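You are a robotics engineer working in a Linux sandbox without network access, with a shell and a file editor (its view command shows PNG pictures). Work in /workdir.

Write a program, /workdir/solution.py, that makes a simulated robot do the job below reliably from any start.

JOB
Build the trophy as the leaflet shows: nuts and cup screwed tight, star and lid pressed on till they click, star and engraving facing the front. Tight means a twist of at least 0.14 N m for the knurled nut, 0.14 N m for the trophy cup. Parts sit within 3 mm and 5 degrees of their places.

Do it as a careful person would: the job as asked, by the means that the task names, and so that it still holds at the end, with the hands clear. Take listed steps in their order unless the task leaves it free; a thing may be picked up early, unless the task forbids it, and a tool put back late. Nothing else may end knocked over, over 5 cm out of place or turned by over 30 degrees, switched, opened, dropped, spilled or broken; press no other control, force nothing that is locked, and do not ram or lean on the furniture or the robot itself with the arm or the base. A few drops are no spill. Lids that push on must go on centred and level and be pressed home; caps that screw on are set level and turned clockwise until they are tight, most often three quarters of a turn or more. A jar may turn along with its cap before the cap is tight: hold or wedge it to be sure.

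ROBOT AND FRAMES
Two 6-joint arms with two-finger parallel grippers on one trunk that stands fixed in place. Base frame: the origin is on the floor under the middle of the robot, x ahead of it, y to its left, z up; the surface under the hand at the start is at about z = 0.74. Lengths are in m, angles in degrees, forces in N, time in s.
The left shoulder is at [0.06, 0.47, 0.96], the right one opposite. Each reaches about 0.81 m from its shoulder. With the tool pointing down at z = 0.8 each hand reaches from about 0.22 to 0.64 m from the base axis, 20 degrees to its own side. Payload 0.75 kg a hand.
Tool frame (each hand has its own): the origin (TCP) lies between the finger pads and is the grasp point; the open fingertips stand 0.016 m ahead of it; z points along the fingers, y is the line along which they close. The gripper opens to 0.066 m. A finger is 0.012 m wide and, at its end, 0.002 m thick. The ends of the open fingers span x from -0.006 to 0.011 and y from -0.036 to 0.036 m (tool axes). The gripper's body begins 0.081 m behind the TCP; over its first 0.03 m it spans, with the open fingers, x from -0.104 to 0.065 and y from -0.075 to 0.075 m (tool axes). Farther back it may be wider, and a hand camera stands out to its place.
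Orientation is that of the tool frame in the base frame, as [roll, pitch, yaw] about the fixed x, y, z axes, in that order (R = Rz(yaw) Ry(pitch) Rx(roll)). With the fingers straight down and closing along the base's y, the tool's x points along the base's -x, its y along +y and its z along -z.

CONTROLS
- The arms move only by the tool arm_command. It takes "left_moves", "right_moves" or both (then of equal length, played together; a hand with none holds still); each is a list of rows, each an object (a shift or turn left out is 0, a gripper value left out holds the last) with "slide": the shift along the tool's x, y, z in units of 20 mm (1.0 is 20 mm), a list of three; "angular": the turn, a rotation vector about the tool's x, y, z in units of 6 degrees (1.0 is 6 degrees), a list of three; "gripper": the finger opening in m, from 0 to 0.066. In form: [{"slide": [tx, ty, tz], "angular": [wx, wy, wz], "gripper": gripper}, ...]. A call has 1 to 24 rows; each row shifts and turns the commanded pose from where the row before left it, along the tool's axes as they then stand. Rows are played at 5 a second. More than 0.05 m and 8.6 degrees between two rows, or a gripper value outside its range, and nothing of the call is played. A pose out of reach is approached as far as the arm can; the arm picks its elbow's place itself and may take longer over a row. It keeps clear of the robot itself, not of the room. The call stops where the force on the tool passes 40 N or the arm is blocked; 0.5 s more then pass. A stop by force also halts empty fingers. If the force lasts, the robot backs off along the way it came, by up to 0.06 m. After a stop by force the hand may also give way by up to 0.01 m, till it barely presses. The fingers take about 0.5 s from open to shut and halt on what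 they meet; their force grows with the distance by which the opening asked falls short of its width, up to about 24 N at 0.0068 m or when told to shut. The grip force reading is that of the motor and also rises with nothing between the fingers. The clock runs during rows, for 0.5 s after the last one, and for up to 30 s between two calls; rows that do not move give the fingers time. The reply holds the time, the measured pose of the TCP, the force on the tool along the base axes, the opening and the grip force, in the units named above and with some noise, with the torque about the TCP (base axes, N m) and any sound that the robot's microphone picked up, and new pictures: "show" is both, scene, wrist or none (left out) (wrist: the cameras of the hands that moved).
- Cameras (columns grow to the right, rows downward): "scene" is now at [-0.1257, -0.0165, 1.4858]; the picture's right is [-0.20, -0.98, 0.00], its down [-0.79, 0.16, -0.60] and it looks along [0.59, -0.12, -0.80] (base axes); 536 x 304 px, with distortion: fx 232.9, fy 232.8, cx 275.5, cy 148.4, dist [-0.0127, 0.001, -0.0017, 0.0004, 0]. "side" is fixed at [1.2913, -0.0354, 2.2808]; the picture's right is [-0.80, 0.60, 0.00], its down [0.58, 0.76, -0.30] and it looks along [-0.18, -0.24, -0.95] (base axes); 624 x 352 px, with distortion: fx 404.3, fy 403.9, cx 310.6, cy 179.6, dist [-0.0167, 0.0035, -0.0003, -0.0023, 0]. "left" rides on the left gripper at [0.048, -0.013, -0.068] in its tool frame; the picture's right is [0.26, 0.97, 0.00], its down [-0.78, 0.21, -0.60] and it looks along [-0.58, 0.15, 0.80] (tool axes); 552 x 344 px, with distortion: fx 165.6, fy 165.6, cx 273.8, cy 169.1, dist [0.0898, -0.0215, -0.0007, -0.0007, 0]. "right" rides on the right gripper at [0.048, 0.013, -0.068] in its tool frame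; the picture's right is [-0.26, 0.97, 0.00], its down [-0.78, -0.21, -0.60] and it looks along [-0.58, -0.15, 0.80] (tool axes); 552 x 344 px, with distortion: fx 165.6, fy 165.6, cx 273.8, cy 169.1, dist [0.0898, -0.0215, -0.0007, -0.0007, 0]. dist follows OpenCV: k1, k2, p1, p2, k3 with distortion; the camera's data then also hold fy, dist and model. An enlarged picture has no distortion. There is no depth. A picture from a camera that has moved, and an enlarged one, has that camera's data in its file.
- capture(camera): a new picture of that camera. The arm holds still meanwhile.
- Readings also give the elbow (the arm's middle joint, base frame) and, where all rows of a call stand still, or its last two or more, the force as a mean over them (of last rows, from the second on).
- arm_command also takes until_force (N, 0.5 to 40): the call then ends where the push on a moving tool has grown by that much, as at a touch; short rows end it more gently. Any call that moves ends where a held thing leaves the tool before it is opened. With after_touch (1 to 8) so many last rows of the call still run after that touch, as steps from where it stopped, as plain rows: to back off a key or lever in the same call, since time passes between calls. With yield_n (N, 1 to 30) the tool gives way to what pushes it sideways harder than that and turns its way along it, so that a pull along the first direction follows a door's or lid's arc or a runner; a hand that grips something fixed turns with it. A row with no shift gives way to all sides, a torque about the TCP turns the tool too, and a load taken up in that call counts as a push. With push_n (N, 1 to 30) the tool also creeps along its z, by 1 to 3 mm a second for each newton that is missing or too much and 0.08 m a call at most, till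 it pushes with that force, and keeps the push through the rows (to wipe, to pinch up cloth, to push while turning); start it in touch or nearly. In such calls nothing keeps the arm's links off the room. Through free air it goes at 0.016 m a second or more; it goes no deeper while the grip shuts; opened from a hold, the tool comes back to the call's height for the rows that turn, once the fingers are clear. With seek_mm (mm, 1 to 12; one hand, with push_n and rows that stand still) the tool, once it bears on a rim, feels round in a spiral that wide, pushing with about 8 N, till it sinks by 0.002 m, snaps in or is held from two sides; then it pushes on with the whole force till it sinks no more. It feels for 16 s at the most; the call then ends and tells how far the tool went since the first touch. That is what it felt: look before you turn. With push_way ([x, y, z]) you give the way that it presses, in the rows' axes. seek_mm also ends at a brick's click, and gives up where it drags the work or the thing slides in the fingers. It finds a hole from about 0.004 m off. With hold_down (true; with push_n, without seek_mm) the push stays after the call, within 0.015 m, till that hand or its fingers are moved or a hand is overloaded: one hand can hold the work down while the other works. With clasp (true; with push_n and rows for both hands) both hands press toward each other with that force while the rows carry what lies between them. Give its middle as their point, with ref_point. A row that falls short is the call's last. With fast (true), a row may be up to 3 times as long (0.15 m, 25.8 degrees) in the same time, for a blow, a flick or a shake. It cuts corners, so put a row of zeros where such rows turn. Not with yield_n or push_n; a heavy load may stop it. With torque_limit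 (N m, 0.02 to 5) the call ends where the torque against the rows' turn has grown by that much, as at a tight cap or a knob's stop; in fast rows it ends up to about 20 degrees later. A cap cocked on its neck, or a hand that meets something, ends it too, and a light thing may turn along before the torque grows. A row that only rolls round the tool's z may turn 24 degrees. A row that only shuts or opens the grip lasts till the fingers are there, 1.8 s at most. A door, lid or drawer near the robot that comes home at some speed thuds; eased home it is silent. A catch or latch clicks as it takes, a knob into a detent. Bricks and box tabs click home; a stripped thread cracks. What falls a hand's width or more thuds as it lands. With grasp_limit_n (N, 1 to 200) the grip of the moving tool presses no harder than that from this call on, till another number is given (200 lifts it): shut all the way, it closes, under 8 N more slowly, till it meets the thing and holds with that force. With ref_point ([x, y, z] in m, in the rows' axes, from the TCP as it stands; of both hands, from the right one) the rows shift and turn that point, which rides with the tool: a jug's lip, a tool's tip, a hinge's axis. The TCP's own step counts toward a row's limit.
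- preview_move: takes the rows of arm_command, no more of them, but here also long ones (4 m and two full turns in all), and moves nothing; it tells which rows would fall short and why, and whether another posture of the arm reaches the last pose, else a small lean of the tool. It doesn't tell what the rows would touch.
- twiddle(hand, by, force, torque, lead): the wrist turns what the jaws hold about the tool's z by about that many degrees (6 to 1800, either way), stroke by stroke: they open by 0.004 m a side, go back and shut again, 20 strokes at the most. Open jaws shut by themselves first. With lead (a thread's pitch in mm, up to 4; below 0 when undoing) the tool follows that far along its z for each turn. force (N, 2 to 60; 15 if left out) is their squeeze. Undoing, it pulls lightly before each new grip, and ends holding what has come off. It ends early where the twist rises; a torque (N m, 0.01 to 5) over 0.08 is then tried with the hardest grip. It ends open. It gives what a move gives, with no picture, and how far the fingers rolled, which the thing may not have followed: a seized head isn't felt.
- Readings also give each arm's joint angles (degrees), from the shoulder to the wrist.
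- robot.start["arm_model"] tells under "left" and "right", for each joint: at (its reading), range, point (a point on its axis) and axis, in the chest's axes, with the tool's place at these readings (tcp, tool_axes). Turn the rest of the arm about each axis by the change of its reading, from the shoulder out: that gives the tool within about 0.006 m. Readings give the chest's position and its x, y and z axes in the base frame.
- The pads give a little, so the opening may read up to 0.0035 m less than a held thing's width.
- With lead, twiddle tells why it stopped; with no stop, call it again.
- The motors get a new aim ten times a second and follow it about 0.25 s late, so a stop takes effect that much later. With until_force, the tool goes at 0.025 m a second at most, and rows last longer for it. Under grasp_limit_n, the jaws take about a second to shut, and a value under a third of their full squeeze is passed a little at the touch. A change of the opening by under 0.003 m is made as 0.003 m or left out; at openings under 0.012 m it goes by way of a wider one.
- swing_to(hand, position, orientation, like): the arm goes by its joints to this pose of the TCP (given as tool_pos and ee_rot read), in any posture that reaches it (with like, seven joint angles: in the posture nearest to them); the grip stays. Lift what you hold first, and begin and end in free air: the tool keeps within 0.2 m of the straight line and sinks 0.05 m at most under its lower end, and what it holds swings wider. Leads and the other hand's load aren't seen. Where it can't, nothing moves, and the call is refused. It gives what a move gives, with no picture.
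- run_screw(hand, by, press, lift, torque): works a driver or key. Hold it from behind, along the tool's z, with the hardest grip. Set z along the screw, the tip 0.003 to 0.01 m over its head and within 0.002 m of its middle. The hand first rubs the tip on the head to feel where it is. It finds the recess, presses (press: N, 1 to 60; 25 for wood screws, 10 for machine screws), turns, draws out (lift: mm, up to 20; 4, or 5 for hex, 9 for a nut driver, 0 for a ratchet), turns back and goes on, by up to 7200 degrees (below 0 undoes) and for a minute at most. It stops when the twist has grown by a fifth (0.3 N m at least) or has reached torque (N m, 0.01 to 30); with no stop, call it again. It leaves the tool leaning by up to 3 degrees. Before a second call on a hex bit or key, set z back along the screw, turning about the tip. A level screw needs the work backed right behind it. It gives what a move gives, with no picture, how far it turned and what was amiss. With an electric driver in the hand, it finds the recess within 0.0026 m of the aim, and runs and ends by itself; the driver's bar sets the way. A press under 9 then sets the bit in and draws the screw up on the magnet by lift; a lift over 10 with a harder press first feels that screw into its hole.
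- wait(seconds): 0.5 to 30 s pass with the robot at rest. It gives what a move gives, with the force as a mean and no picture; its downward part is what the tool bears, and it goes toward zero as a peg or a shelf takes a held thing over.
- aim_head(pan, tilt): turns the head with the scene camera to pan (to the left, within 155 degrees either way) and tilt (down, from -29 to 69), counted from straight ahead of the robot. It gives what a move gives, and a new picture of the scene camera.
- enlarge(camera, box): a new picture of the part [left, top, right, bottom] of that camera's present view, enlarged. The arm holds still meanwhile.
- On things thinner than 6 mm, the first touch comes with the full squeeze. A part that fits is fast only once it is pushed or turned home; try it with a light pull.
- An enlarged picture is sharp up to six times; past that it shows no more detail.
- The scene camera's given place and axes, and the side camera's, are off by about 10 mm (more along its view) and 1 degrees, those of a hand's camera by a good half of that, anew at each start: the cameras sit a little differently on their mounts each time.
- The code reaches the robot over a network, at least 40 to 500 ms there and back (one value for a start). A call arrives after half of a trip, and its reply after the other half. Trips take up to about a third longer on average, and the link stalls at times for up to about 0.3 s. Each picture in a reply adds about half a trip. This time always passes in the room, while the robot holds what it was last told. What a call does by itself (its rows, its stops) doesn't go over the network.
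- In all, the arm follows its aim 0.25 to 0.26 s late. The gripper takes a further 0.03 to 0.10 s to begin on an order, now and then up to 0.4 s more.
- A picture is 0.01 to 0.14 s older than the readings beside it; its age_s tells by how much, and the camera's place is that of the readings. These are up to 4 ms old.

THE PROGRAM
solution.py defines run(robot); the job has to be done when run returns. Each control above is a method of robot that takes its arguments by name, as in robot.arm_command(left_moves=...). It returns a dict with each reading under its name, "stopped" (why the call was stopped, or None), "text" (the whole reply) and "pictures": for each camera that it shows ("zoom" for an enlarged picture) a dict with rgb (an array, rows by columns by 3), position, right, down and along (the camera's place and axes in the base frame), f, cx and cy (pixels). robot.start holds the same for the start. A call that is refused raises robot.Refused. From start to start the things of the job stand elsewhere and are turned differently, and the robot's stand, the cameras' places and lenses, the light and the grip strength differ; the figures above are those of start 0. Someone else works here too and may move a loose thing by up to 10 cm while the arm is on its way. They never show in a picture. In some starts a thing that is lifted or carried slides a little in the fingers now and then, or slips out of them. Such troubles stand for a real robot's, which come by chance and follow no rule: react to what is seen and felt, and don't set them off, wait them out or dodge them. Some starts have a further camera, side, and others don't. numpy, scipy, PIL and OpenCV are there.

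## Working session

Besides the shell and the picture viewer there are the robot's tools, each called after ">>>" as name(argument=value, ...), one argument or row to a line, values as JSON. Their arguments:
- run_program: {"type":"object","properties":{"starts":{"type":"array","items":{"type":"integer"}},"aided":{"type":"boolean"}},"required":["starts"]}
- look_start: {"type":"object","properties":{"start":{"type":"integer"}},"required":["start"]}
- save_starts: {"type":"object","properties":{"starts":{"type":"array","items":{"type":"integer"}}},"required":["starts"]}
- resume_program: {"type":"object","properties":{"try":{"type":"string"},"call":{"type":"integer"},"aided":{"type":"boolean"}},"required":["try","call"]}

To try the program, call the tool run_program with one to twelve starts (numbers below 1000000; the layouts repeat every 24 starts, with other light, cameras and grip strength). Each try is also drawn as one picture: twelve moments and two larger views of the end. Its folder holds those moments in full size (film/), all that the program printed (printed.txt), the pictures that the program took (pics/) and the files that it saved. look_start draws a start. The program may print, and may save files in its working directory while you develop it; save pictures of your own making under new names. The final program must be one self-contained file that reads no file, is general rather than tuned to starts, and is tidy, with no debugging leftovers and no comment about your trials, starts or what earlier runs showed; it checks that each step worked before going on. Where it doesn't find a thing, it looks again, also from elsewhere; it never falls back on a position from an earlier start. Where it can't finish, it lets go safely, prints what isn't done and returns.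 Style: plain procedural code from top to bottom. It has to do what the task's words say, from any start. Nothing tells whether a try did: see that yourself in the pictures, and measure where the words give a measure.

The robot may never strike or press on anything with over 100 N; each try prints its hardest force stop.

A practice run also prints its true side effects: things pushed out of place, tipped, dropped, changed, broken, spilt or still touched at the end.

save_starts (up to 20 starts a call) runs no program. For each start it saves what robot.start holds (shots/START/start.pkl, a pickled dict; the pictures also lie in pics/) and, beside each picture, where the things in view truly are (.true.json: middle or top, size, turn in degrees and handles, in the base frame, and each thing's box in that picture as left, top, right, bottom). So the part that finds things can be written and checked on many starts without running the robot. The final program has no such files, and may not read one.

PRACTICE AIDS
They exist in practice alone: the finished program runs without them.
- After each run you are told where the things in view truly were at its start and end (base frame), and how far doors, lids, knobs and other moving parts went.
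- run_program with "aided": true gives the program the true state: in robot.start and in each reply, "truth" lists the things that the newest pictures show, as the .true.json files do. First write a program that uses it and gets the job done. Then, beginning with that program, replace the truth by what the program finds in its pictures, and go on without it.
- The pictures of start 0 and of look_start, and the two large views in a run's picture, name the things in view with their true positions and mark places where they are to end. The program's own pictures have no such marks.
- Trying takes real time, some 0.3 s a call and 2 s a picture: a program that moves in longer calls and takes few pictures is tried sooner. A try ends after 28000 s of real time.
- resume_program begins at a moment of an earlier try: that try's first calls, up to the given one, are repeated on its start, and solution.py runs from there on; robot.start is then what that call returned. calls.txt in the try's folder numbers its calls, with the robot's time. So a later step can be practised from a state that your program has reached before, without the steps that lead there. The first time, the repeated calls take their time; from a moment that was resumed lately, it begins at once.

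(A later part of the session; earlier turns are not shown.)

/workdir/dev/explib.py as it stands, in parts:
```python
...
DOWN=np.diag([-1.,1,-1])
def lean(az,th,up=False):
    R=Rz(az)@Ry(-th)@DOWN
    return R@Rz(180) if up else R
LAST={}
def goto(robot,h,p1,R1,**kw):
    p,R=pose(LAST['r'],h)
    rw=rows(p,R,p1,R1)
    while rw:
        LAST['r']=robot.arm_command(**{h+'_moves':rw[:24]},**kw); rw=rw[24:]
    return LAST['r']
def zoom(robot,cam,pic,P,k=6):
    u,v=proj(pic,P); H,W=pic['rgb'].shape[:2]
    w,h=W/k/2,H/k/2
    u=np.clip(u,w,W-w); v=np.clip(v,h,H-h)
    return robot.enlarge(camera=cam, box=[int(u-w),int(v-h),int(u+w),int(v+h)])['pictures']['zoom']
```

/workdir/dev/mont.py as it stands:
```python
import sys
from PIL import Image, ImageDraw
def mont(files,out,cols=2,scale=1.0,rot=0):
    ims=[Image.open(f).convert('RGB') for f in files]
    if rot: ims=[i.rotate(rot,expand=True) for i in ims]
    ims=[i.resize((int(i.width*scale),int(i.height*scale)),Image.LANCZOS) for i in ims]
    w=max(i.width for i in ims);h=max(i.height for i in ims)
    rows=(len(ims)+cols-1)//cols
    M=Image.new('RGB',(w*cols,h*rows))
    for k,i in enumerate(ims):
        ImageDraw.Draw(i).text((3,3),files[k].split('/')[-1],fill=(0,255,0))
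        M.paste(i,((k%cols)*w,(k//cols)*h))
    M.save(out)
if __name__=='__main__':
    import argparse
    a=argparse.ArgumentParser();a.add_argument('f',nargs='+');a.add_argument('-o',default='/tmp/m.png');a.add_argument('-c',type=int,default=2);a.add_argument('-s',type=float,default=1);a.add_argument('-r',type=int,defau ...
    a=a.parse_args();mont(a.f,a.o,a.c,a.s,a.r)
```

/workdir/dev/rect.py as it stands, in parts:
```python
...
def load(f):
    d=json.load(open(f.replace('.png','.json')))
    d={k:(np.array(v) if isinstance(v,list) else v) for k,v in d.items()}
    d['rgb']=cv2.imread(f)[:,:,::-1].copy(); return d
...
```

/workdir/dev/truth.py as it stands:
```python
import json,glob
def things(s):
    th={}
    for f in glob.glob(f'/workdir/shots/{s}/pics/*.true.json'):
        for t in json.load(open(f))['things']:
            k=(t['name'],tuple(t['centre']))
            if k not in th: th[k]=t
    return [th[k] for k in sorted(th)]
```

View /tmp/m.png

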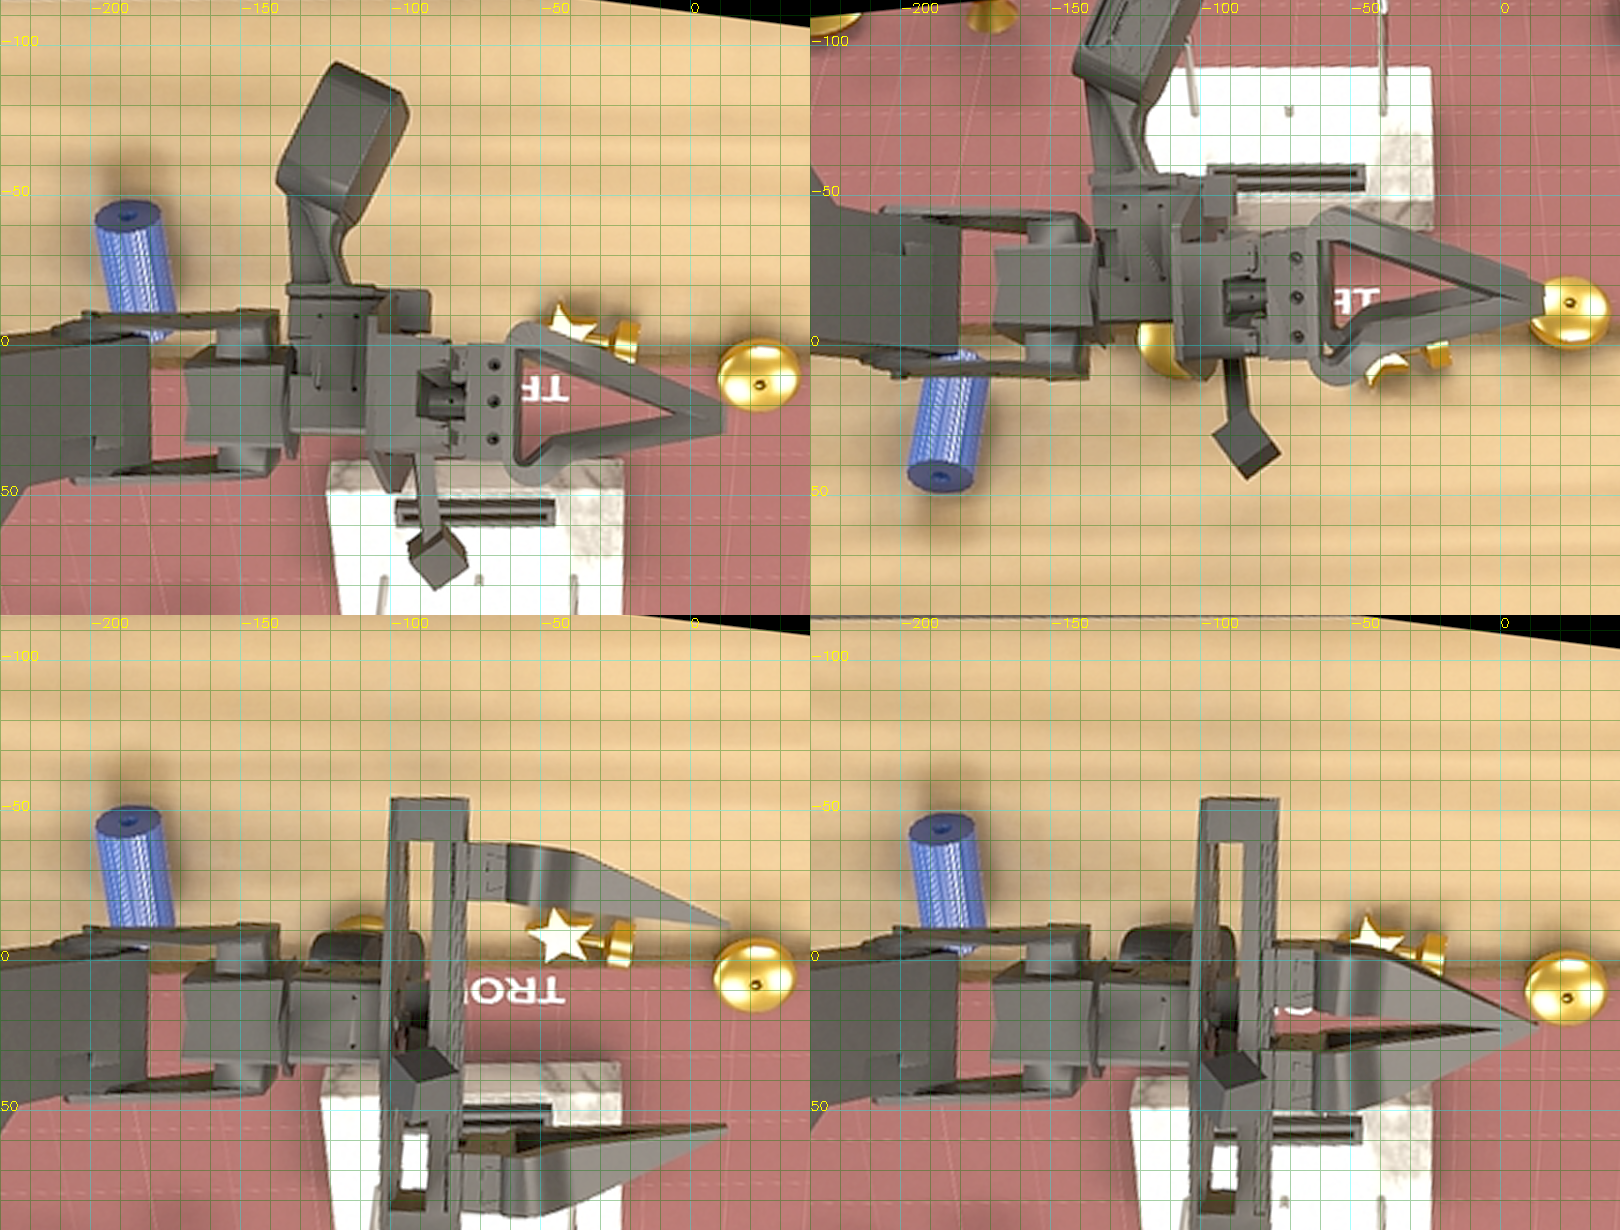

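```bash
cd /workdir
cat > dev/e4.py <<'EOF'
def run(robot):
    LAST['r']=r=robot.start
    out={'start':{k:v for k,v in r.items() if k!='pictures'}}
    goto(robot,'left',[0.28,0.52,1.05],DOWN)
    goto(robot,'right',[0.28,-0.52,1.05],DOWN)
    r=robot.aim_head(pan=0,tilt=48); pic=r['pictures']['scene']
    out['truth']=r['truth']
    b=[t for t in r['truth'] if t['name']=='trophy base'][0]['centre']
    k=1050/pic['f']
    zoom(robot,'scene',pic,[b[0]+0.0,b[1],0.76],k/2.6)
    for x in (b[0]-0.13,b[0]+0.09):
        for y in (-0.31,0,0.31):
            zoom(robot,'scene',pic,[x,b[1]+y,0.76],k)
    pickle.dump(out,open('log.pkl','wb'))
EOF
cat dev/explib.py dev/e4.py > solution.py
```

```text
(no output)
```

>>> run_program(
  starts=[0,1,2,3],
  aided=true,
)

```text
start 0: the program crashed; ended at 7 s after 3 calls; force stops 0; side effects: none; picture: runs/007_start0/film.png
truly, at the start (base frame, m): wide column foot middle [0.444, 0.095, 0.758], turned 33.0 degrees; tall column middle [0.547, 0.231, 0.787], turned -118.0 degrees; wide column foot middle [0.429, -0.122, 0.754], turned 104.0 degrees; tall column middle [0.371, -0.241, 0.756], turned -91.0 degrees; upper deck middle [0.69, 0.225, 0.799], turned -90.0 degrees; small riser middle [0.695, -0.158, 0.759], turned 49.0 degrees; short column middle [0.624, -0.409, 0.768], turned -72.0 degrees; flat collar middle [0.498, -0.429, 0.756], turned -110.0 degrees; engraved plate middle [0.595, 0.235, 0.768], turned -90.0 degrees; knurled nut middle [0.5, 0.185, 0.758], turned -90.0 degrees; knurled nut middle [0.5, -0.315, 0.758], turned -90.0 degrees; star ornament middle [0.421, -0.003, 0.749], turned -7.0 degrees; trophy cup middle [0.695, -0.265, 0.785], turned -90.0 degrees; trophy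 lid middle [0.695, -0.375, 0.771], turned -90.0 degrees; trophy base middle [0.56, -0.065, 0.821], turned -90.0 degrees
truly, at the end (base frame, m): wide column foot middle [0.444, 0.095, 0.758], turned 33.0 degrees; tall column middle [0.547, 0.231, 0.787], turned -118.0 degrees; wide column foot middle [0.429, -0.122, 0.754], turned 104.0 degrees; tall column middle [0.371, -0.241, 0.756], turned -91.0 degrees; upper deck middle [0.69, 0.225, 0.799], turned -90.0 degrees; small riser middle [0.695, -0.158, 0.759], turned 49.0 degrees; short column middle [0.624, -0.409, 0.768], turned -72.0 degrees; flat collar middle [0.498, -0.429, 0.756], turned -110.0 degrees; engraved plate middle [0.595, 0.235, 0.768], turned -90.0 degrees; knurled nut middle [0.5, 0.185, 0.758], turned -90.0 degrees; knurled nut middle [0.5, -0.315, 0.758], turned -90.0 degrees; star ornament middle [0.421, -0.003, 0.749], turned -7.0 degrees; trophy cup middle [0.695, -0.265, 0.785], turned -90.0 degrees; trophy lid middle [0.695, -0.375, 0.771], turned -90.0 degrees
Traceback (most recent call last):
  File "solution.py", line 44, in run
    b=[t for t in r['truth'] if t['name']=='trophy base'][0]['centre']
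      ~~~~~~~~~~~~~~~~~~~~~~~~~~~~~~~~~~~~~~~~~~~~~~~~~~~^^^
IndexError: list index out of range

start 1: the program crashed; ended at 8 s after 3 calls; force stops 0; side effects: none; picture: runs/007_start1/film.png
truly, at the start (base frame, m): wide column foot middle [0.402, -0.003, 0.758], turned -108.0 degrees; tall column middle [0.373, 0.226, 0.775], turned -122.0 degrees; wide column foot middle [0.345, -0.092, 0.746], turned 49.0 degrees; tall column middle [0.356, -0.228, 0.775], turned 23.0 degrees; upper deck middle [0.64, 0.175, 0.799], turned -90.0 degrees; small riser middle [0.407, -0.461, 0.759], turned 154.0 degrees; short column middle [0.648, -0.117, 0.768], turned -69.0 degrees; flat collar middle [0.643, -0.529, 0.756], turned -30.0 degrees; engraved plate middle [0.545, 0.185, 0.768], turned -90.0 degrees; knurled nut middle [0.443, 0.104, 0.758], turned 93.0 degrees; knurled nut middle [0.45, -0.365, 0.758], turned -90.0 degrees; star ornament middle [0.519, 0.034, 0.761], turned -18.0 degrees; trophy cup middle [0.646, -0.347, 0.776], turned -109.0 degrees; trophy lid middle [0.645, -0.425, 0.771], turned -90.0 degrees; trophy base middle [0.51, -0.115, 0.821], turned -90.0 degrees; red job board middle [0.655, -0.115, 0.75], turned -90.0 degrees
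truly, at the end (base frame, m): wide column foot middle [0.402, -0.003, 0.758], turned -108.0 degrees; tall column middle [0.373, 0.226, 0.775], turned -122.0 degrees; wide column foot middle [0.345, -0.092, 0.746], turned 49.0 degrees; tall column middle [0.356, -0.228, 0.775], turned 23.0 degrees; upper deck middle [0.64, 0.175, 0.799], turned -90.0 degrees; small riser middle [0.407, -0.461, 0.759], turned 154.0 degrees; short column middle [0.648, -0.117, 0.768], turned -69.0 degrees; flat collar middle [0.643, -0.529, 0.756], turned -30.0 degrees; engraved plate middle [0.545, 0.185, 0.768], turned -90.0 degrees; knurled nut middle [0.443, 0.104, 0.758], turned 93.0 degrees; knurled nut middle [0.45, -0.365, 0.758], turned -90.0 degrees; star ornament middle [0.519, 0.034, 0.761], turned -18.0 degrees; trophy cup middle [0.646, -0.347, 0.776], turned -109.0 degrees; trophy lid middle [0.645, -0.425, 0.771], turned -90.0 degrees
Traceback (most recent call last):
  File "solution.py", line 44, in run
    b=[t for t in r['truth'] if t['name']=='trophy base'][0]['centre']
      ~~~~~~~~~~~~~~~~~~~~~~~~~~~~~~~~~~~~~~~~~~~~~~~~~~~^^^
IndexError: list index out of range

start 2: the program crashed; ended at 9 s after 3 calls; force stops 0; side effects: none; picture: runs/007_start2/film.png
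truly, at the start (base frame, m): wide column foot middle [0.485, 0.141, 0.758], turned -177.0 degrees; tall column middle [0.564, -0.138, 0.787], turned -19.0 degrees; wide column foot middle [0.653, -0.117, 0.758], turned 136.0 degrees; tall column middle [0.371, 0.02, 0.775], turned 55.0 degrees; upper deck middle [0.64, 0.275, 0.799], turned -90.0 degrees; small riser middle [0.354, -0.313, 0.747], turned 4.0 degrees; short column middle [0.43, -0.186, 0.768], turned 136.0 degrees; flat collar middle [0.437, -0.425, 0.756], turned -36.0 degrees; engraved plate middle [0.545, 0.285, 0.768], turned -90.0 degrees; knurled nut middle [0.443, 0.202, 0.758], turned -22.0 degrees; knurled nut middle [0.45, -0.265, 0.758], turned -90.0 degrees; star ornament middle [0.352, 0.231, 0.749], turned -128.0 degrees; trophy cup middle [0.625, -0.238, 0.776], turned -163.0 degrees; trophy lid middle [0.645, -0.325, 0.771], turned -90.0 degrees; trophy base middle [0.51, -0.015, 0.821], turned -90.0 degrees
truly, at the end (base frame, m): wide column foot middle [0.485, 0.141, 0.758], turned -177.0 degrees; tall column middle [0.564, -0.138, 0.787], turned -19.0 degrees; wide column foot middle [0.653, -0.117, 0.758], turned 136.0 degrees; tall column middle [0.371, 0.02, 0.775], turned 55.0 degrees; upper deck middle [0.64, 0.275, 0.799], turned -90.0 degrees; small riser middle [0.354, -0.313, 0.747], turned 4.0 degrees; short column middle [0.43, -0.186, 0.768], turned 136.0 degrees; flat collar middle [0.437, -0.425, 0.756], turned -36.0 degrees; engraved plate middle [0.545, 0.285, 0.768], turned -90.0 degrees; knurled nut middle [0.443, 0.202, 0.758], turned -22.0 degrees; knurled nut middle [0.45, -0.265, 0.758], turned -90.0 degrees; star ornament middle [0.352, 0.231,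 0.749], turned -128.0 degrees; trophy cup middle [0.625, -0.238, 0.776], turned -163.0 degrees; trophy lid middle [0.645, -0.325, 0.771], turned -90.0 degrees
Traceback (most recent call last):
  File "solution.py", line 44, in run
    b=[t for t in r['truth'] if t['name']=='trophy base'][0]['centre']
      ~~~~~~~~~~~~~~~~~~~~~~~~~~~~~~~~~~~~~~~~~~~~~~~~~~~^^^
IndexError: list index out of range

start 3: the program crashed; ended at 8 s after 3 calls; force stops 0; side effects: none; picture: runs/007_start3/film.png
truly, at the start (base frame, m): wide column foot middle [0.468, 0.406, 0.758], turned 130.0 degrees; tall column middle [0.405, 0.377, 0.787], turned -100.0 degrees; wide column foot middle [0.61, 0.118, 0.758], turned -140.0 degrees; tall column middle [0.604, -0.324, 0.787], turned -30.0 degrees; upper deck middle [0.64, 0.375, 0.799], turned -90.0 degrees; small riser middle [0.538, -0.063, 0.759], turned 127.0 degrees; short column middle [0.528, -0.368, 0.752], turned -2.0 degrees; flat collar middle [0.362, -0.175, 0.744], turned -85.0 degrees; engraved plate middle [0.545, 0.385, 0.768], turned -90.0 degrees; knurled nut middle [0.468, 0.304, 0.758], turned 77.0 degrees; knurled nut middle [0.45, -0.165, 0.758], turned -90.0 degrees; star ornament middle [0.493, 0.506, 0.756], turned 27.0 degrees; trophy cup middle [0.645, -0.115, 0.785], turned -90.0 degrees; trophy lid middle [0.626, -0.216, 0.771], turned 115.0 degrees; trophy base middle [0.51, 0.085, 0.821], turned -90.0 degrees
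truly, at the end (base frame, m): wide column foot middle [0.468, 0.406, 0.758], turned 130.0 degrees; tall column middle [0.405, 0.377, 0.787], turned -100.0 degrees; wide column foot middle [0.61, 0.118, 0.758], turned -140.0 degrees; tall column middle [0.604, -0.324, 0.787], turned -30.0 degrees; upper deck middle [0.64, 0.375, 0.799], turned -90.0 degrees; small riser middle [0.538, -0.063, 0.759], turned 127.0 degrees; short column middle [0.528, -0.368, 0.752], turned -2.0 degrees; flat collar middle [0.362, -0.175, 0.744], turned -85.0 degrees; engraved plate middle [0.545, 0.385, 0.768], turned -90.0 degrees; knurled nut middle [0.468, 0.304, 0.758], turned 77.0 degrees; knurled nut middle [0.45, -0.165, 0.758], turned -90.0 degrees; star ornament middle [0.493, 0.506, 0.756], turned 27.0 degrees; trophy cup middle [0.645, -0.115, 0.785], turned -90.0 degrees; trophy lid middle [0.626, -0.216, 0.771], turned 115.0 degrees
Traceback (most recent call last):
  File "solution.py", line 44, in run
    b=[t for t in r['truth'] if t['name']=='trophy base'][0]['centre']
      ~~~~~~~~~~~~~~~~~~~~~~~~~~~~~~~~~~~~~~~~~~~~~~~~~~~^^^
IndexError: list index out of range
```

```bash
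cd /workdir; ls runs; d=$(ls -d runs/*_start3|tail -1); python3 dev/mont.py $(ls $d/pics/*zoom.png) $(ls $d/pics/*scene.png | tail -1) runs/005_start0/pics/045_right.png -c 3
```

```text
002_start0
003_start0
004_start0
005_start0
006_start0
007_start0
007_start1
007_start2
007_start3ls: cannot access 'runs/007_start3/pics/*zoom.png': No such file or directory
Traceback (most recent call last):
  File "/workdir/dev/mont.py", line 17, in <module>
    a=a.parse_args();mont(a.f,a.o,a.c,a.s,a.r)
                     ~~~~^^^^^^^^^^^^^^^^^^^^^
  File "/workdir/dev/mont.py", line 4, in mont
    ims=[Image.open(f).convert('RGB') for f in files]
         ~~~~~~~~~~^^^
FileNotFoundError: [Errno 2] No such file or directory: 'runs/005_start0/pics/045_right.png'
```

View /tmp/m.png

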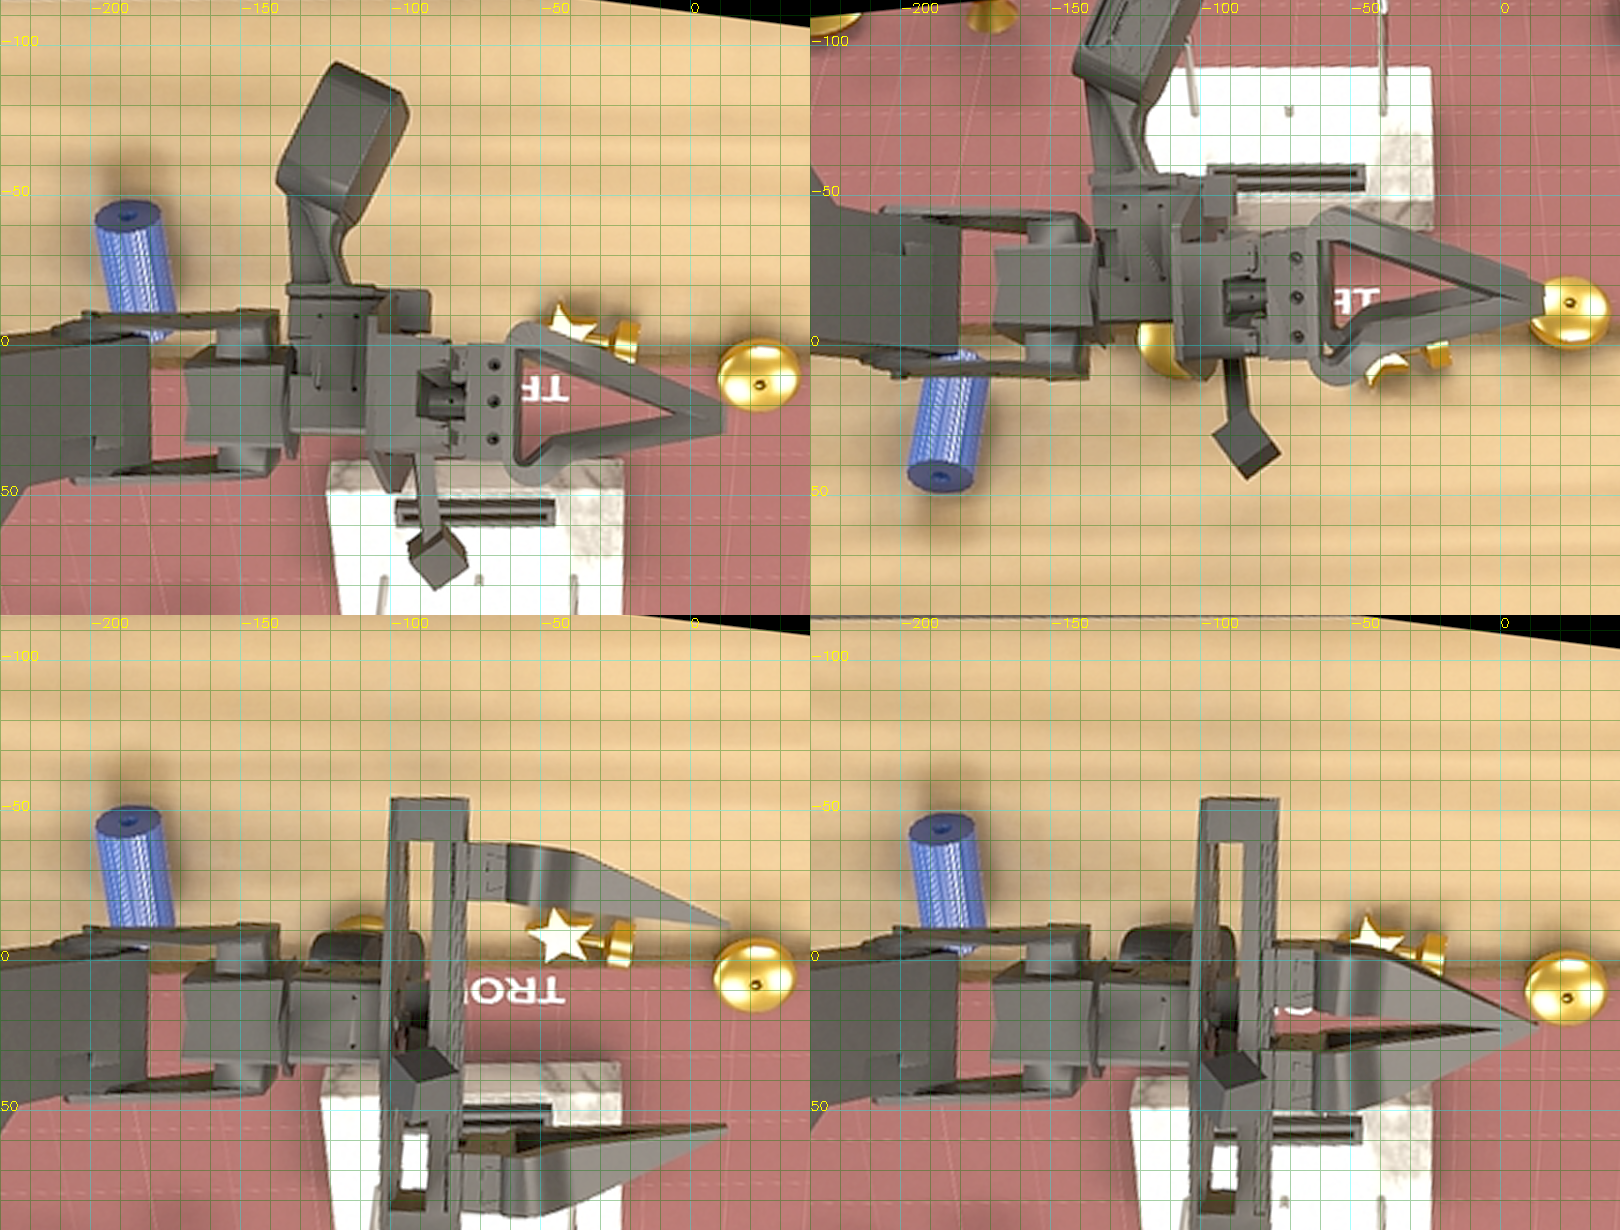

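```bash
cd /workdir; cat > dev/e4.py <<'EOF'
def run(robot):
    LAST['r']=r=robot.start
    out={'start':{k:v for k,v in r.items() if k!='pictures'},'views':[],'scene':[]}
    b=[t for t in r['truth'] if t['name']=='engraved plate'][0]['centre']; b=np.array([b[0]-0.035,b[1]-0.3,0.752])
    goto(robot,'left',[0.28,0.52,1.05],DOWN)
    goto(robot,'right',[0.28,-0.52,1.05],DOWN)
    r=robot.aim_head(pan=0,tilt=48); pic=r['pictures']['scene']
    k=1050/pic['f']
    out['scene'].append(zoom(robot,'scene',pic,[b[0]+0.0,b[1],0.76],k/2.6))
    for x in (b[0]-0.13,b[0]+0.09):
        for y in (-0.31,0,0.31):
            out['scene'].append(zoom(robot,'scene',pic,[x,b[1]+y,0.76],k))
    rng=np.random.default_rng(int(pic['f']*10))
    if NV:
      for h,s in (('left',1),('right',-1)):
        for i in range(NV):
            while 1:
                P=np.array([rng.uniform(b[0]-0.12,b[0]+0.1),b[1]+s*rng.uniform(0.0,0.33),rng.uniform(0.92,0.96)])
                d=P[:2]-[0.06,s*0.47]; az=np.degrees(np.arctan2(d[1],d[0]))+rng.uniform(-35,35); R=lean(az,rng.uniform(0,35))
                if np.linalg.norm(P-0.2*R[:,2]-[0.06,s*0.47,0.96])<0.595: break
            r=goto(robot,h,P,R)
            r=robot.arm_command(**{h+'_moves':[{}]*2},show='wrist'); LAST['r']=r
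            z=robot.enlarge(camera=h,box=[122,20,430,212])['pictures']['zoom']
            out['views'].append((h,{k:v for k,v in r.items() if k!='pictures'},r['pictures'][h],z))
        goto(robot,h,[0.28,s*0.52,1.05],DOWN)
    pickle.dump(out,open('log.pkl','wb'))
EOF
(cat dev/explib.py; echo NV=14; cat dev/e4.py) > solution.py
```

```text
(no output)
```

>>> run_program(
  starts=[2,9],
  aided=true,
)

```text
start 2: the program ran to its end; ended at 136 s after 96 calls; force stops 0; side effects: none; picture: runs/008_start2/film.png
truly, at the start (base frame, m): wide column foot middle [0.485, 0.141, 0.758], turned -177.0 degrees; tall column middle [0.564, -0.138, 0.787], turned -19.0 degrees; wide column foot middle [0.653, -0.117, 0.758], turned 136.0 degrees; tall column middle [0.371, 0.02, 0.775], turned 55.0 degrees; upper deck middle [0.64, 0.275, 0.799], turned -90.0 degrees; small riser middle [0.354, -0.313, 0.747], turned 4.0 degrees; short column middle [0.43, -0.186, 0.768], turned 136.0 degrees; flat collar middle [0.437, -0.425, 0.756], turned -36.0 degrees; engraved plate middle [0.545, 0.285, 0.768], turned -90.0 degrees; knurled nut middle [0.443, 0.202, 0.758], turned -22.0 degrees; knurled nut middle [0.45, -0.265, 0.758], turned -90.0 degrees; star ornament middle [0.352, 0.231, 0.749], turned -128.0 degrees; trophy cup middle [0.625, -0.238, 0.776], turned -163.0 degrees; trophy lid middle [0.645, -0.325, 0.771], turned -90.0 degrees; trophy base middle [0.51, -0.015, 0.821], turned -90.0 degrees
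truly, at the end (base frame, m): wide column foot middle [0.485, 0.141, 0.758], turned -177.0 degrees; tall column middle [0.564, -0.138, 0.787], turned -19.0 degrees; wide column foot middle [0.653, -0.117, 0.758], turned 136.0 degrees; tall column middle [0.371, 0.02, 0.775], turned 55.0 degrees; upper deck middle [0.64, 0.275, 0.799], turned -90.0 degrees; small riser middle [0.354, -0.313, 0.747], turned 4.0 degrees; short column middle [0.43, -0.186, 0.768], turned 136.0 degrees; flat collar middle [0.437, -0.425, 0.756], turned -36.0 degrees; engraved plate middle [0.545, 0.285, 0.768], turned -90.0 degrees; knurled nut middle [0.443, 0.202, 0.758], turned -22.0 degrees; knurled nut middle [0.45, -0.265, 0.758], turned -90.0 degrees; star ornament middle [0.352, 0.231, 0.749], turned -128.0 degrees; trophy cup middle [0.625, -0.238, 0.776], turned -163.0 degrees; trophy lid middle [0.645, -0.325, 0.771], turned -90.0 degrees

start 9: the program ran to its end; ended at 120 s after 96 calls; force stops 0; side effects: none; picture: runs/008_start9/film.png
truly, at the start (base frame, m): wide column foot middle [0.448, -0.038, 0.758], turned -70.0 degrees; tall column middle [0.447, 0.266, 0.787], turned -65.0 degrees; wide column foot middle [0.554, -0.15, 0.758], turned -167.0 degrees; tall column middle [0.653, 0.164, 0.787], turned 117.0 degrees; upper deck middle [0.69, 0.325, 0.799], turned -90.0 degrees; small riser middle [0.529, -0.302, 0.759], turned -159.0 degrees; short column middle [0.486, -0.357, 0.768], turned -89.0 degrees; flat collar middle [0.634, -0.39, 0.756], turned -2.0 degrees; engraved plate middle [0.595, 0.335, 0.768], turned -90.0 degrees; knurled nut middle [0.5, 0.285, 0.758], turned -90.0 degrees; knurled nut middle [0.5,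 -0.215, 0.758], turned -90.0 degrees; star ornament middle [0.415, 0.067, 0.755], turned -93.0 degrees; trophy cup middle [0.695, -0.165, 0.785], turned -90.0 degrees; trophy lid middle [0.685, -0.252, 0.771], turned 147.0 degrees; trophy base middle [0.56, 0.035, 0.821], turned -90.0 degrees
truly, at the end (base frame, m): wide column foot middle [0.448, -0.038, 0.758], turned -70.0 degrees; tall column middle [0.447, 0.266, 0.787], turned -65.0 degrees; wide column foot middle [0.554, -0.15, 0.758], turned -167.0 degrees; tall column middle [0.653, 0.164, 0.787], turned 117.0 degrees; upper deck middle [0.69, 0.325, 0.799], turned -90.0 degrees; small riser middle [0.529, -0.302, 0.759], turned -159.0 degrees; short column middle [0.486, -0.357, 0.768], turned -89.0 degrees; flat collar middle [0.634, -0.39, 0.756], turned -2.0 degrees; engraved plate middle [0.595, 0.335, 0.768], turned -90.0 degrees; knurled nut middle [0.5, 0.285, 0.758], turned -90.0 degrees; knurled nut middle [0.5, -0.215, 0.758], turned -90.0 degrees; star ornament middle [0.415, 0.067, 0.755], turned -93.0 degrees; trophy cup middle [0.695, -0.165, 0.785], turned -90.0 degrees; trophy lid middle [0.685, -0.252, 0.771], turned 147.0 degrees
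```

```bash
cd /workdir; d=$(ls -d runs/*_start2|tail -1); python3 dev/mont.py $(ls $d/pics/*zoom.png | head -10) $(ls $d/pics/*left.png | head -3 | tail -2) -c 3
```

```text
(no output)
```

View /tmp/m.png

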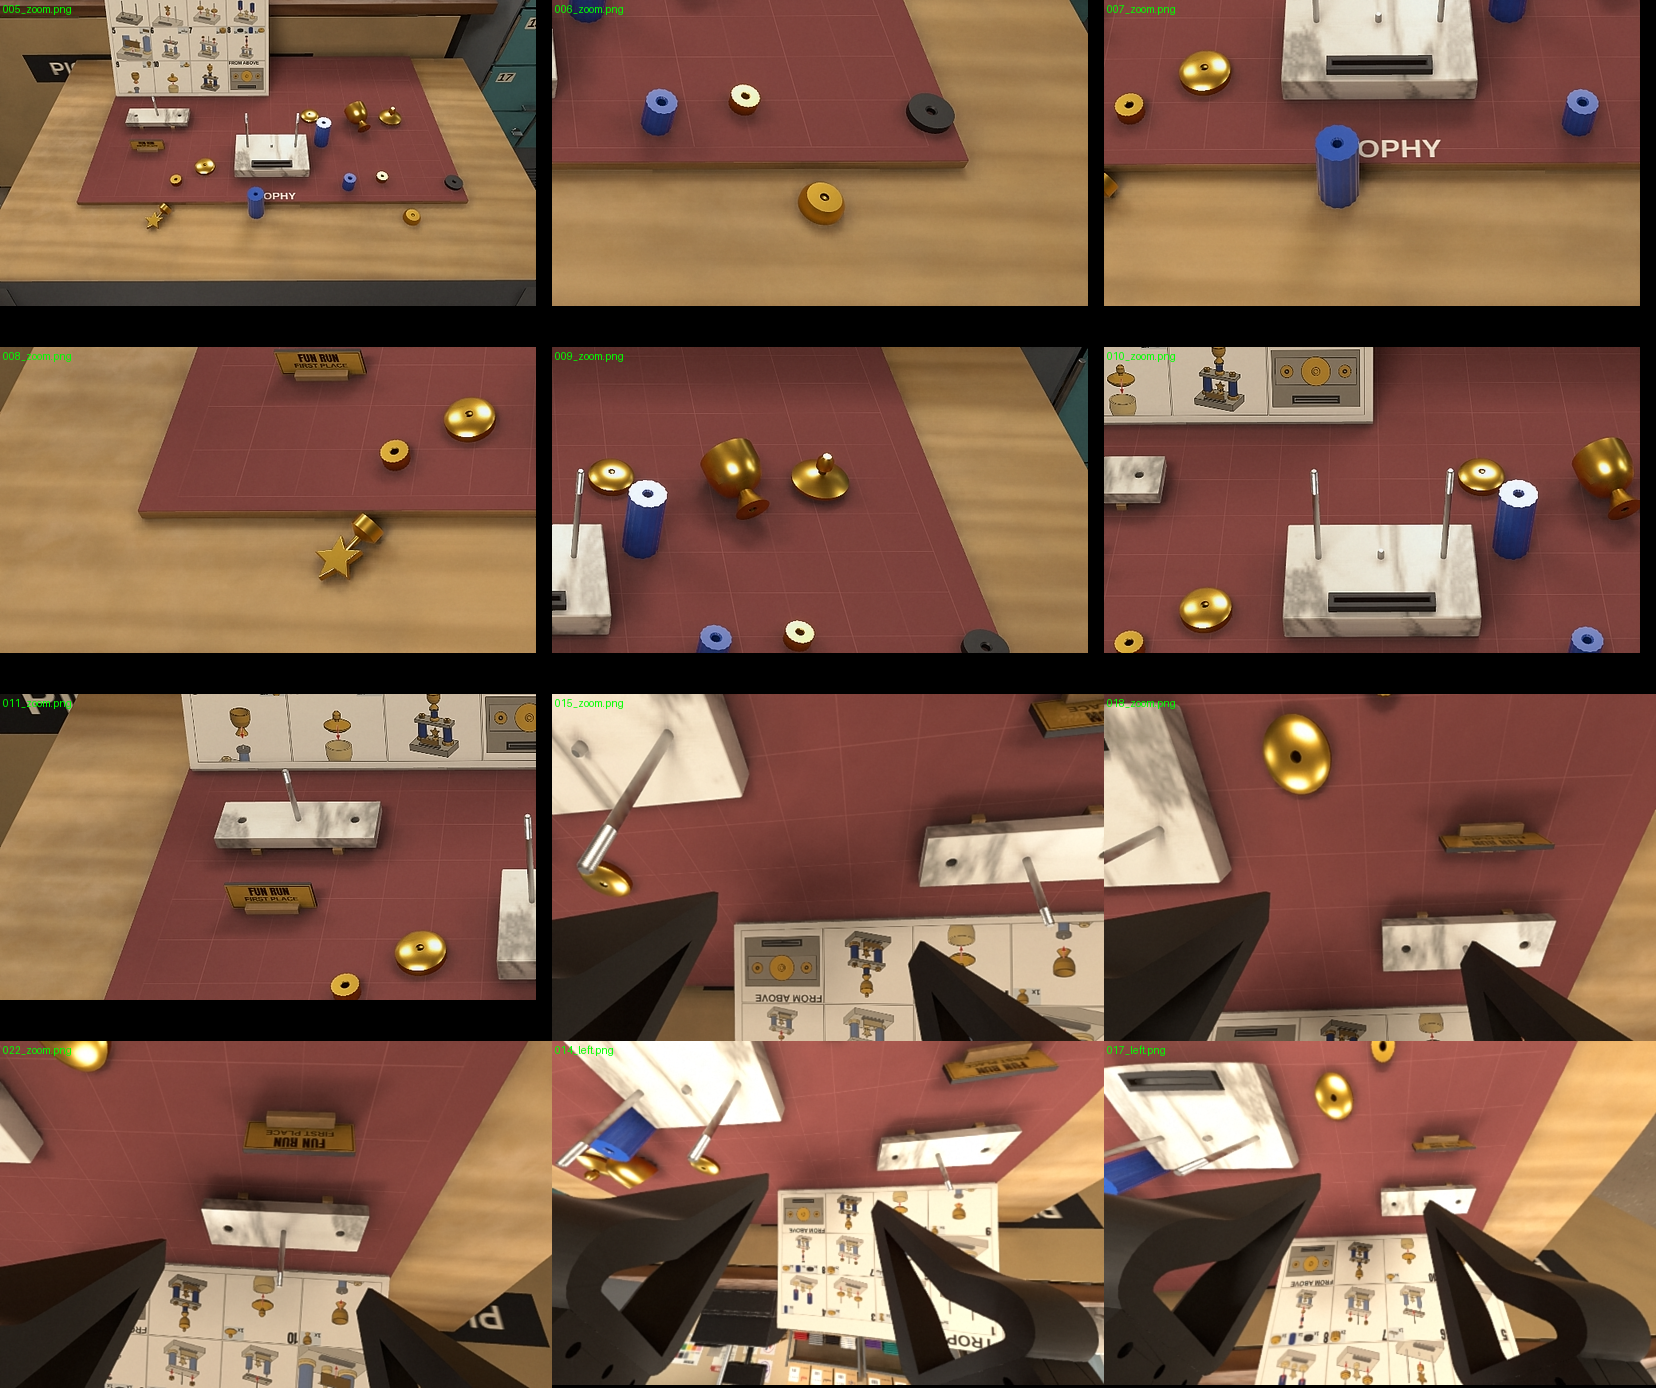

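```bash
cd /workdir; cat > dev/m1.py <<'EOF'
import sys; sys.path.insert(0,'dev')
from rect import *
from scipy.optimize import least_squares
D=pickle.load(open('runs/008_start2/log.pkl','rb'))
S=D['scene']; p=S[0]
# mat corners from overview picture by line fits on the red mask
im=p['rgb'].astype(float)+8
red=(np.log(im[...,0]/im[...,1])>0.4)&(np.log(im[...,1]/im[...,2])<0.15)&(im[...,0]>60)
cv2.imwrite('/tmp/red.png',red*255)
c=np.array([0.655,-0.015,0.752]); hx,hy=0.265,0.43
def pr(pic,P,x):
    R=np.array([pic['right'],pic['down'],pic['along']])@Rot.from_rotvec(x[:3]).as_matrix().T
    d=(P-pic['position']-x[3:])@R.T
    return d[:,:2]/d[:,2:]*pic['f']+[pic['cx'],pic['cy']]
x=np.zeros(6)
from scipy.ndimage import map_coordinates, gaussian_filter
t=np.linspace(-.95,.95,80)[:,None]
E=[(c+[-hx,0,0]+t*[0,hy,0],[1,0,0]),(c+[0,hy,0]+t*[hx,0,0],[0,-1,0]),(c+[0,-hy,0]+t*[hx,0,0],[0,1,0]),(c+[hx,-0.25,0]+t*[0,0.15,0],[-1,0,0])]
P=np.vstack([e[0] for e in E]); N=np.vstack([np.tile(e[1],(80,1)) for e in E])
for it,W in enumerate((14,8,4,3,3)):
    obs=[]
    for pic in (S[:1] if it<2 else S):
        im=pic['rgb'].astype(float)+8; ch=gaussian_filter(np.log(im[...,2]/im[...,1])+np.log(im[...,0]/im[...,1]),0.7)
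        uv=pr(pic,P,x); T=np.cross(N,[0,0,1]); tt=pr(pic,P+T*1e-3,x)-uv; n=np.c_[-tt[:,1],tt[:,0]]; n/=np.linalg.norm(n,axis=1)[:,None]
        n*=np.sign(((pr(pic,P+N*1e-3,x)-uv)*n).sum(1))[:,None]
        ok=(uv[:,0]>8)&(uv[:,0]<528)&(uv[:,1]>8)&(uv[:,1]<298)
        s=np.arange(-W,W+.01,.1); q=uv[:,None]+n[:,None]*s[None,:,None]
        g=np.gradient(map_coordinates(ch,[q[...,1],q[...,0]],order=3,mode='nearest'),axis=1)
        k=g.argmax(1); ok&=g.max(1)>0.01
        obs.append((pic,P[ok],n[ok],(uv+n*s[k][:,None])[ok]))
    f=lambda x:np.concatenate([((pr(a,b,x)-d)*n).sum(1) for a,b,n,d in obs])
    r=least_squares(f,x,loss='cauchy',f_scale=.5); x=r.x; print(np.degrees(x[:3]),x[3:]*1000,np.median(abs(r.fun)),[np.median(((pr(a,b,x)-d)*n).sum(1)).round(2) for a,b,n,d in obs if len(b)])
# orthophoto
xs=np.arange(-280,280,.5)/1000; ys=np.arange(-450,450,.5)/1000
G=np.stack(np.broadcast_arrays(c[0]+xs[:,None],c[1]+ys[None],0.752),-1).reshape(-1,3)
out=np.zeros((len(xs),len(ys),3),'u1')
for pic in S:
    uv=pr(pic,G,x).reshape(len(xs),len(ys),2).astype('f4')
    o=cv2.remap(pic['rgb'],uv[...,0],uv[...,1],cv2.INTER_CUBIC); m=(uv[...,0]>2)&(uv[...,0]<533)&(uv[...,1]>2)&(uv[...,1]<303); out[m]=o[m]
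g=np.log(out[...,1]+8.); hp=np.clip(g-gaussian_filter(g,5),-.1,.1)
from scipy.signal import find_peaks
a=np.mean(hp[80:700],0); k,_=find_peaks(a,height=0.008,distance=20); print('y',np.round(ys[k]*1000,1),a[k].round(3))
a=np.mean(hp[:,100:-100],1); k,_=find_peaks(a,height=0.004,distance=20); print('x',np.round(xs[k]*1000,1),a[k].round(3))
cv2.imwrite('/tmp/m.png',cv2.resize(np.clip(128+hp*1200,0,255).astype('u1')[::-1,::-1],None,fx=.7,fy=.7,interpolation=cv2.INTER_AREA))
EOF
python3 dev/m1.py
```

```text
[ 0.2307  0.1648 -0.0706] [16.6509  1.6086  0.6822] 0.09448784227388018 [np.float64(0.0)]
[ 0.2542  0.1473 -0.0705] [16.4365  1.262   0.4608] 0.09987258597821999 [np.float64(0.0)]
[ 0.2226  0.1037 -0.05  ] [16.5048  2.1808 -0.6643] 0.12258600625148455 [np.float64(-0.01), np.float64(0.11), np.float64(-0.01), np.float64(-0.03), np.float64(0.08), np.float64(-0.06)]
[ 0.2227  0.102  -0.0521] [16.4842  2.205  -0.6907] 0.1040530567102537 [np.float64(-0.0), np.float64(0.11), np.float64(0.0), np.float64(-0.0), np.float64(0.09), np.float64(-0.1)]
[ 0.2228  0.1017 -0.0521] [16.4795  2.2055 -0.6962] 0.10075265552732227 [np.float64(0.0), np.float64(0.1), np.float64(0.0), np.float64(0.0), np.float64(0.1), np.float64(-0.1)]
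y [-432.  -401.  -390.5 -351.5 -301.  -251.  -232.5 -201.  -185.5 -174.5 -150.5 -100.5  -85.5  -66.   -50.    -0.5   50.    65.5   85.5  100.   150.5  200.
  216.   250.5  264.5  281.   300.   332.5  350.5  377.   400.5  431. ] [0.088 0.09  0.009 0.06  0.082 0.036 0.011 0.079 0.009 0.01  0.053 0.086 0.048 0.012 0.047 0.051 0.054 0.016 0.038 0.091 0.079 0.085 0.02  0.075 0.011 0.011
 0.042 0.008 0.071 0.017 0.056 0.1  ]
x [-276.  -265.5 -250.  -211.  -200.  -189.  -175.5 -162.  -149.5 -117.5 -100.   -85.   -65.   -49.5  -30.5  -16.5    0.5   12.5   34.5   50.5   75.5   88.5
  100.5  114.   126.   140.   150.   164.5  179.   200.5  213.5  225.5  239.   253.5] [0.014 0.078 0.079 0.005 0.06  0.004 0.017 0.015 0.068 0.006 0.05  0.011 0.022 0.061 0.018 0.018 0.035 0.005 0.018 0.069 0.005 0.049 0.053 0.012 0.01  0.005
 0.043 0.008 0.007 0.036 0.022 0.009 0.009 0.017][ WARN:0@0.531] global loadsave.cpp:1063 imwrite_ Unsupported depth image for selected encoder is fallbacked to CV_8U.
```

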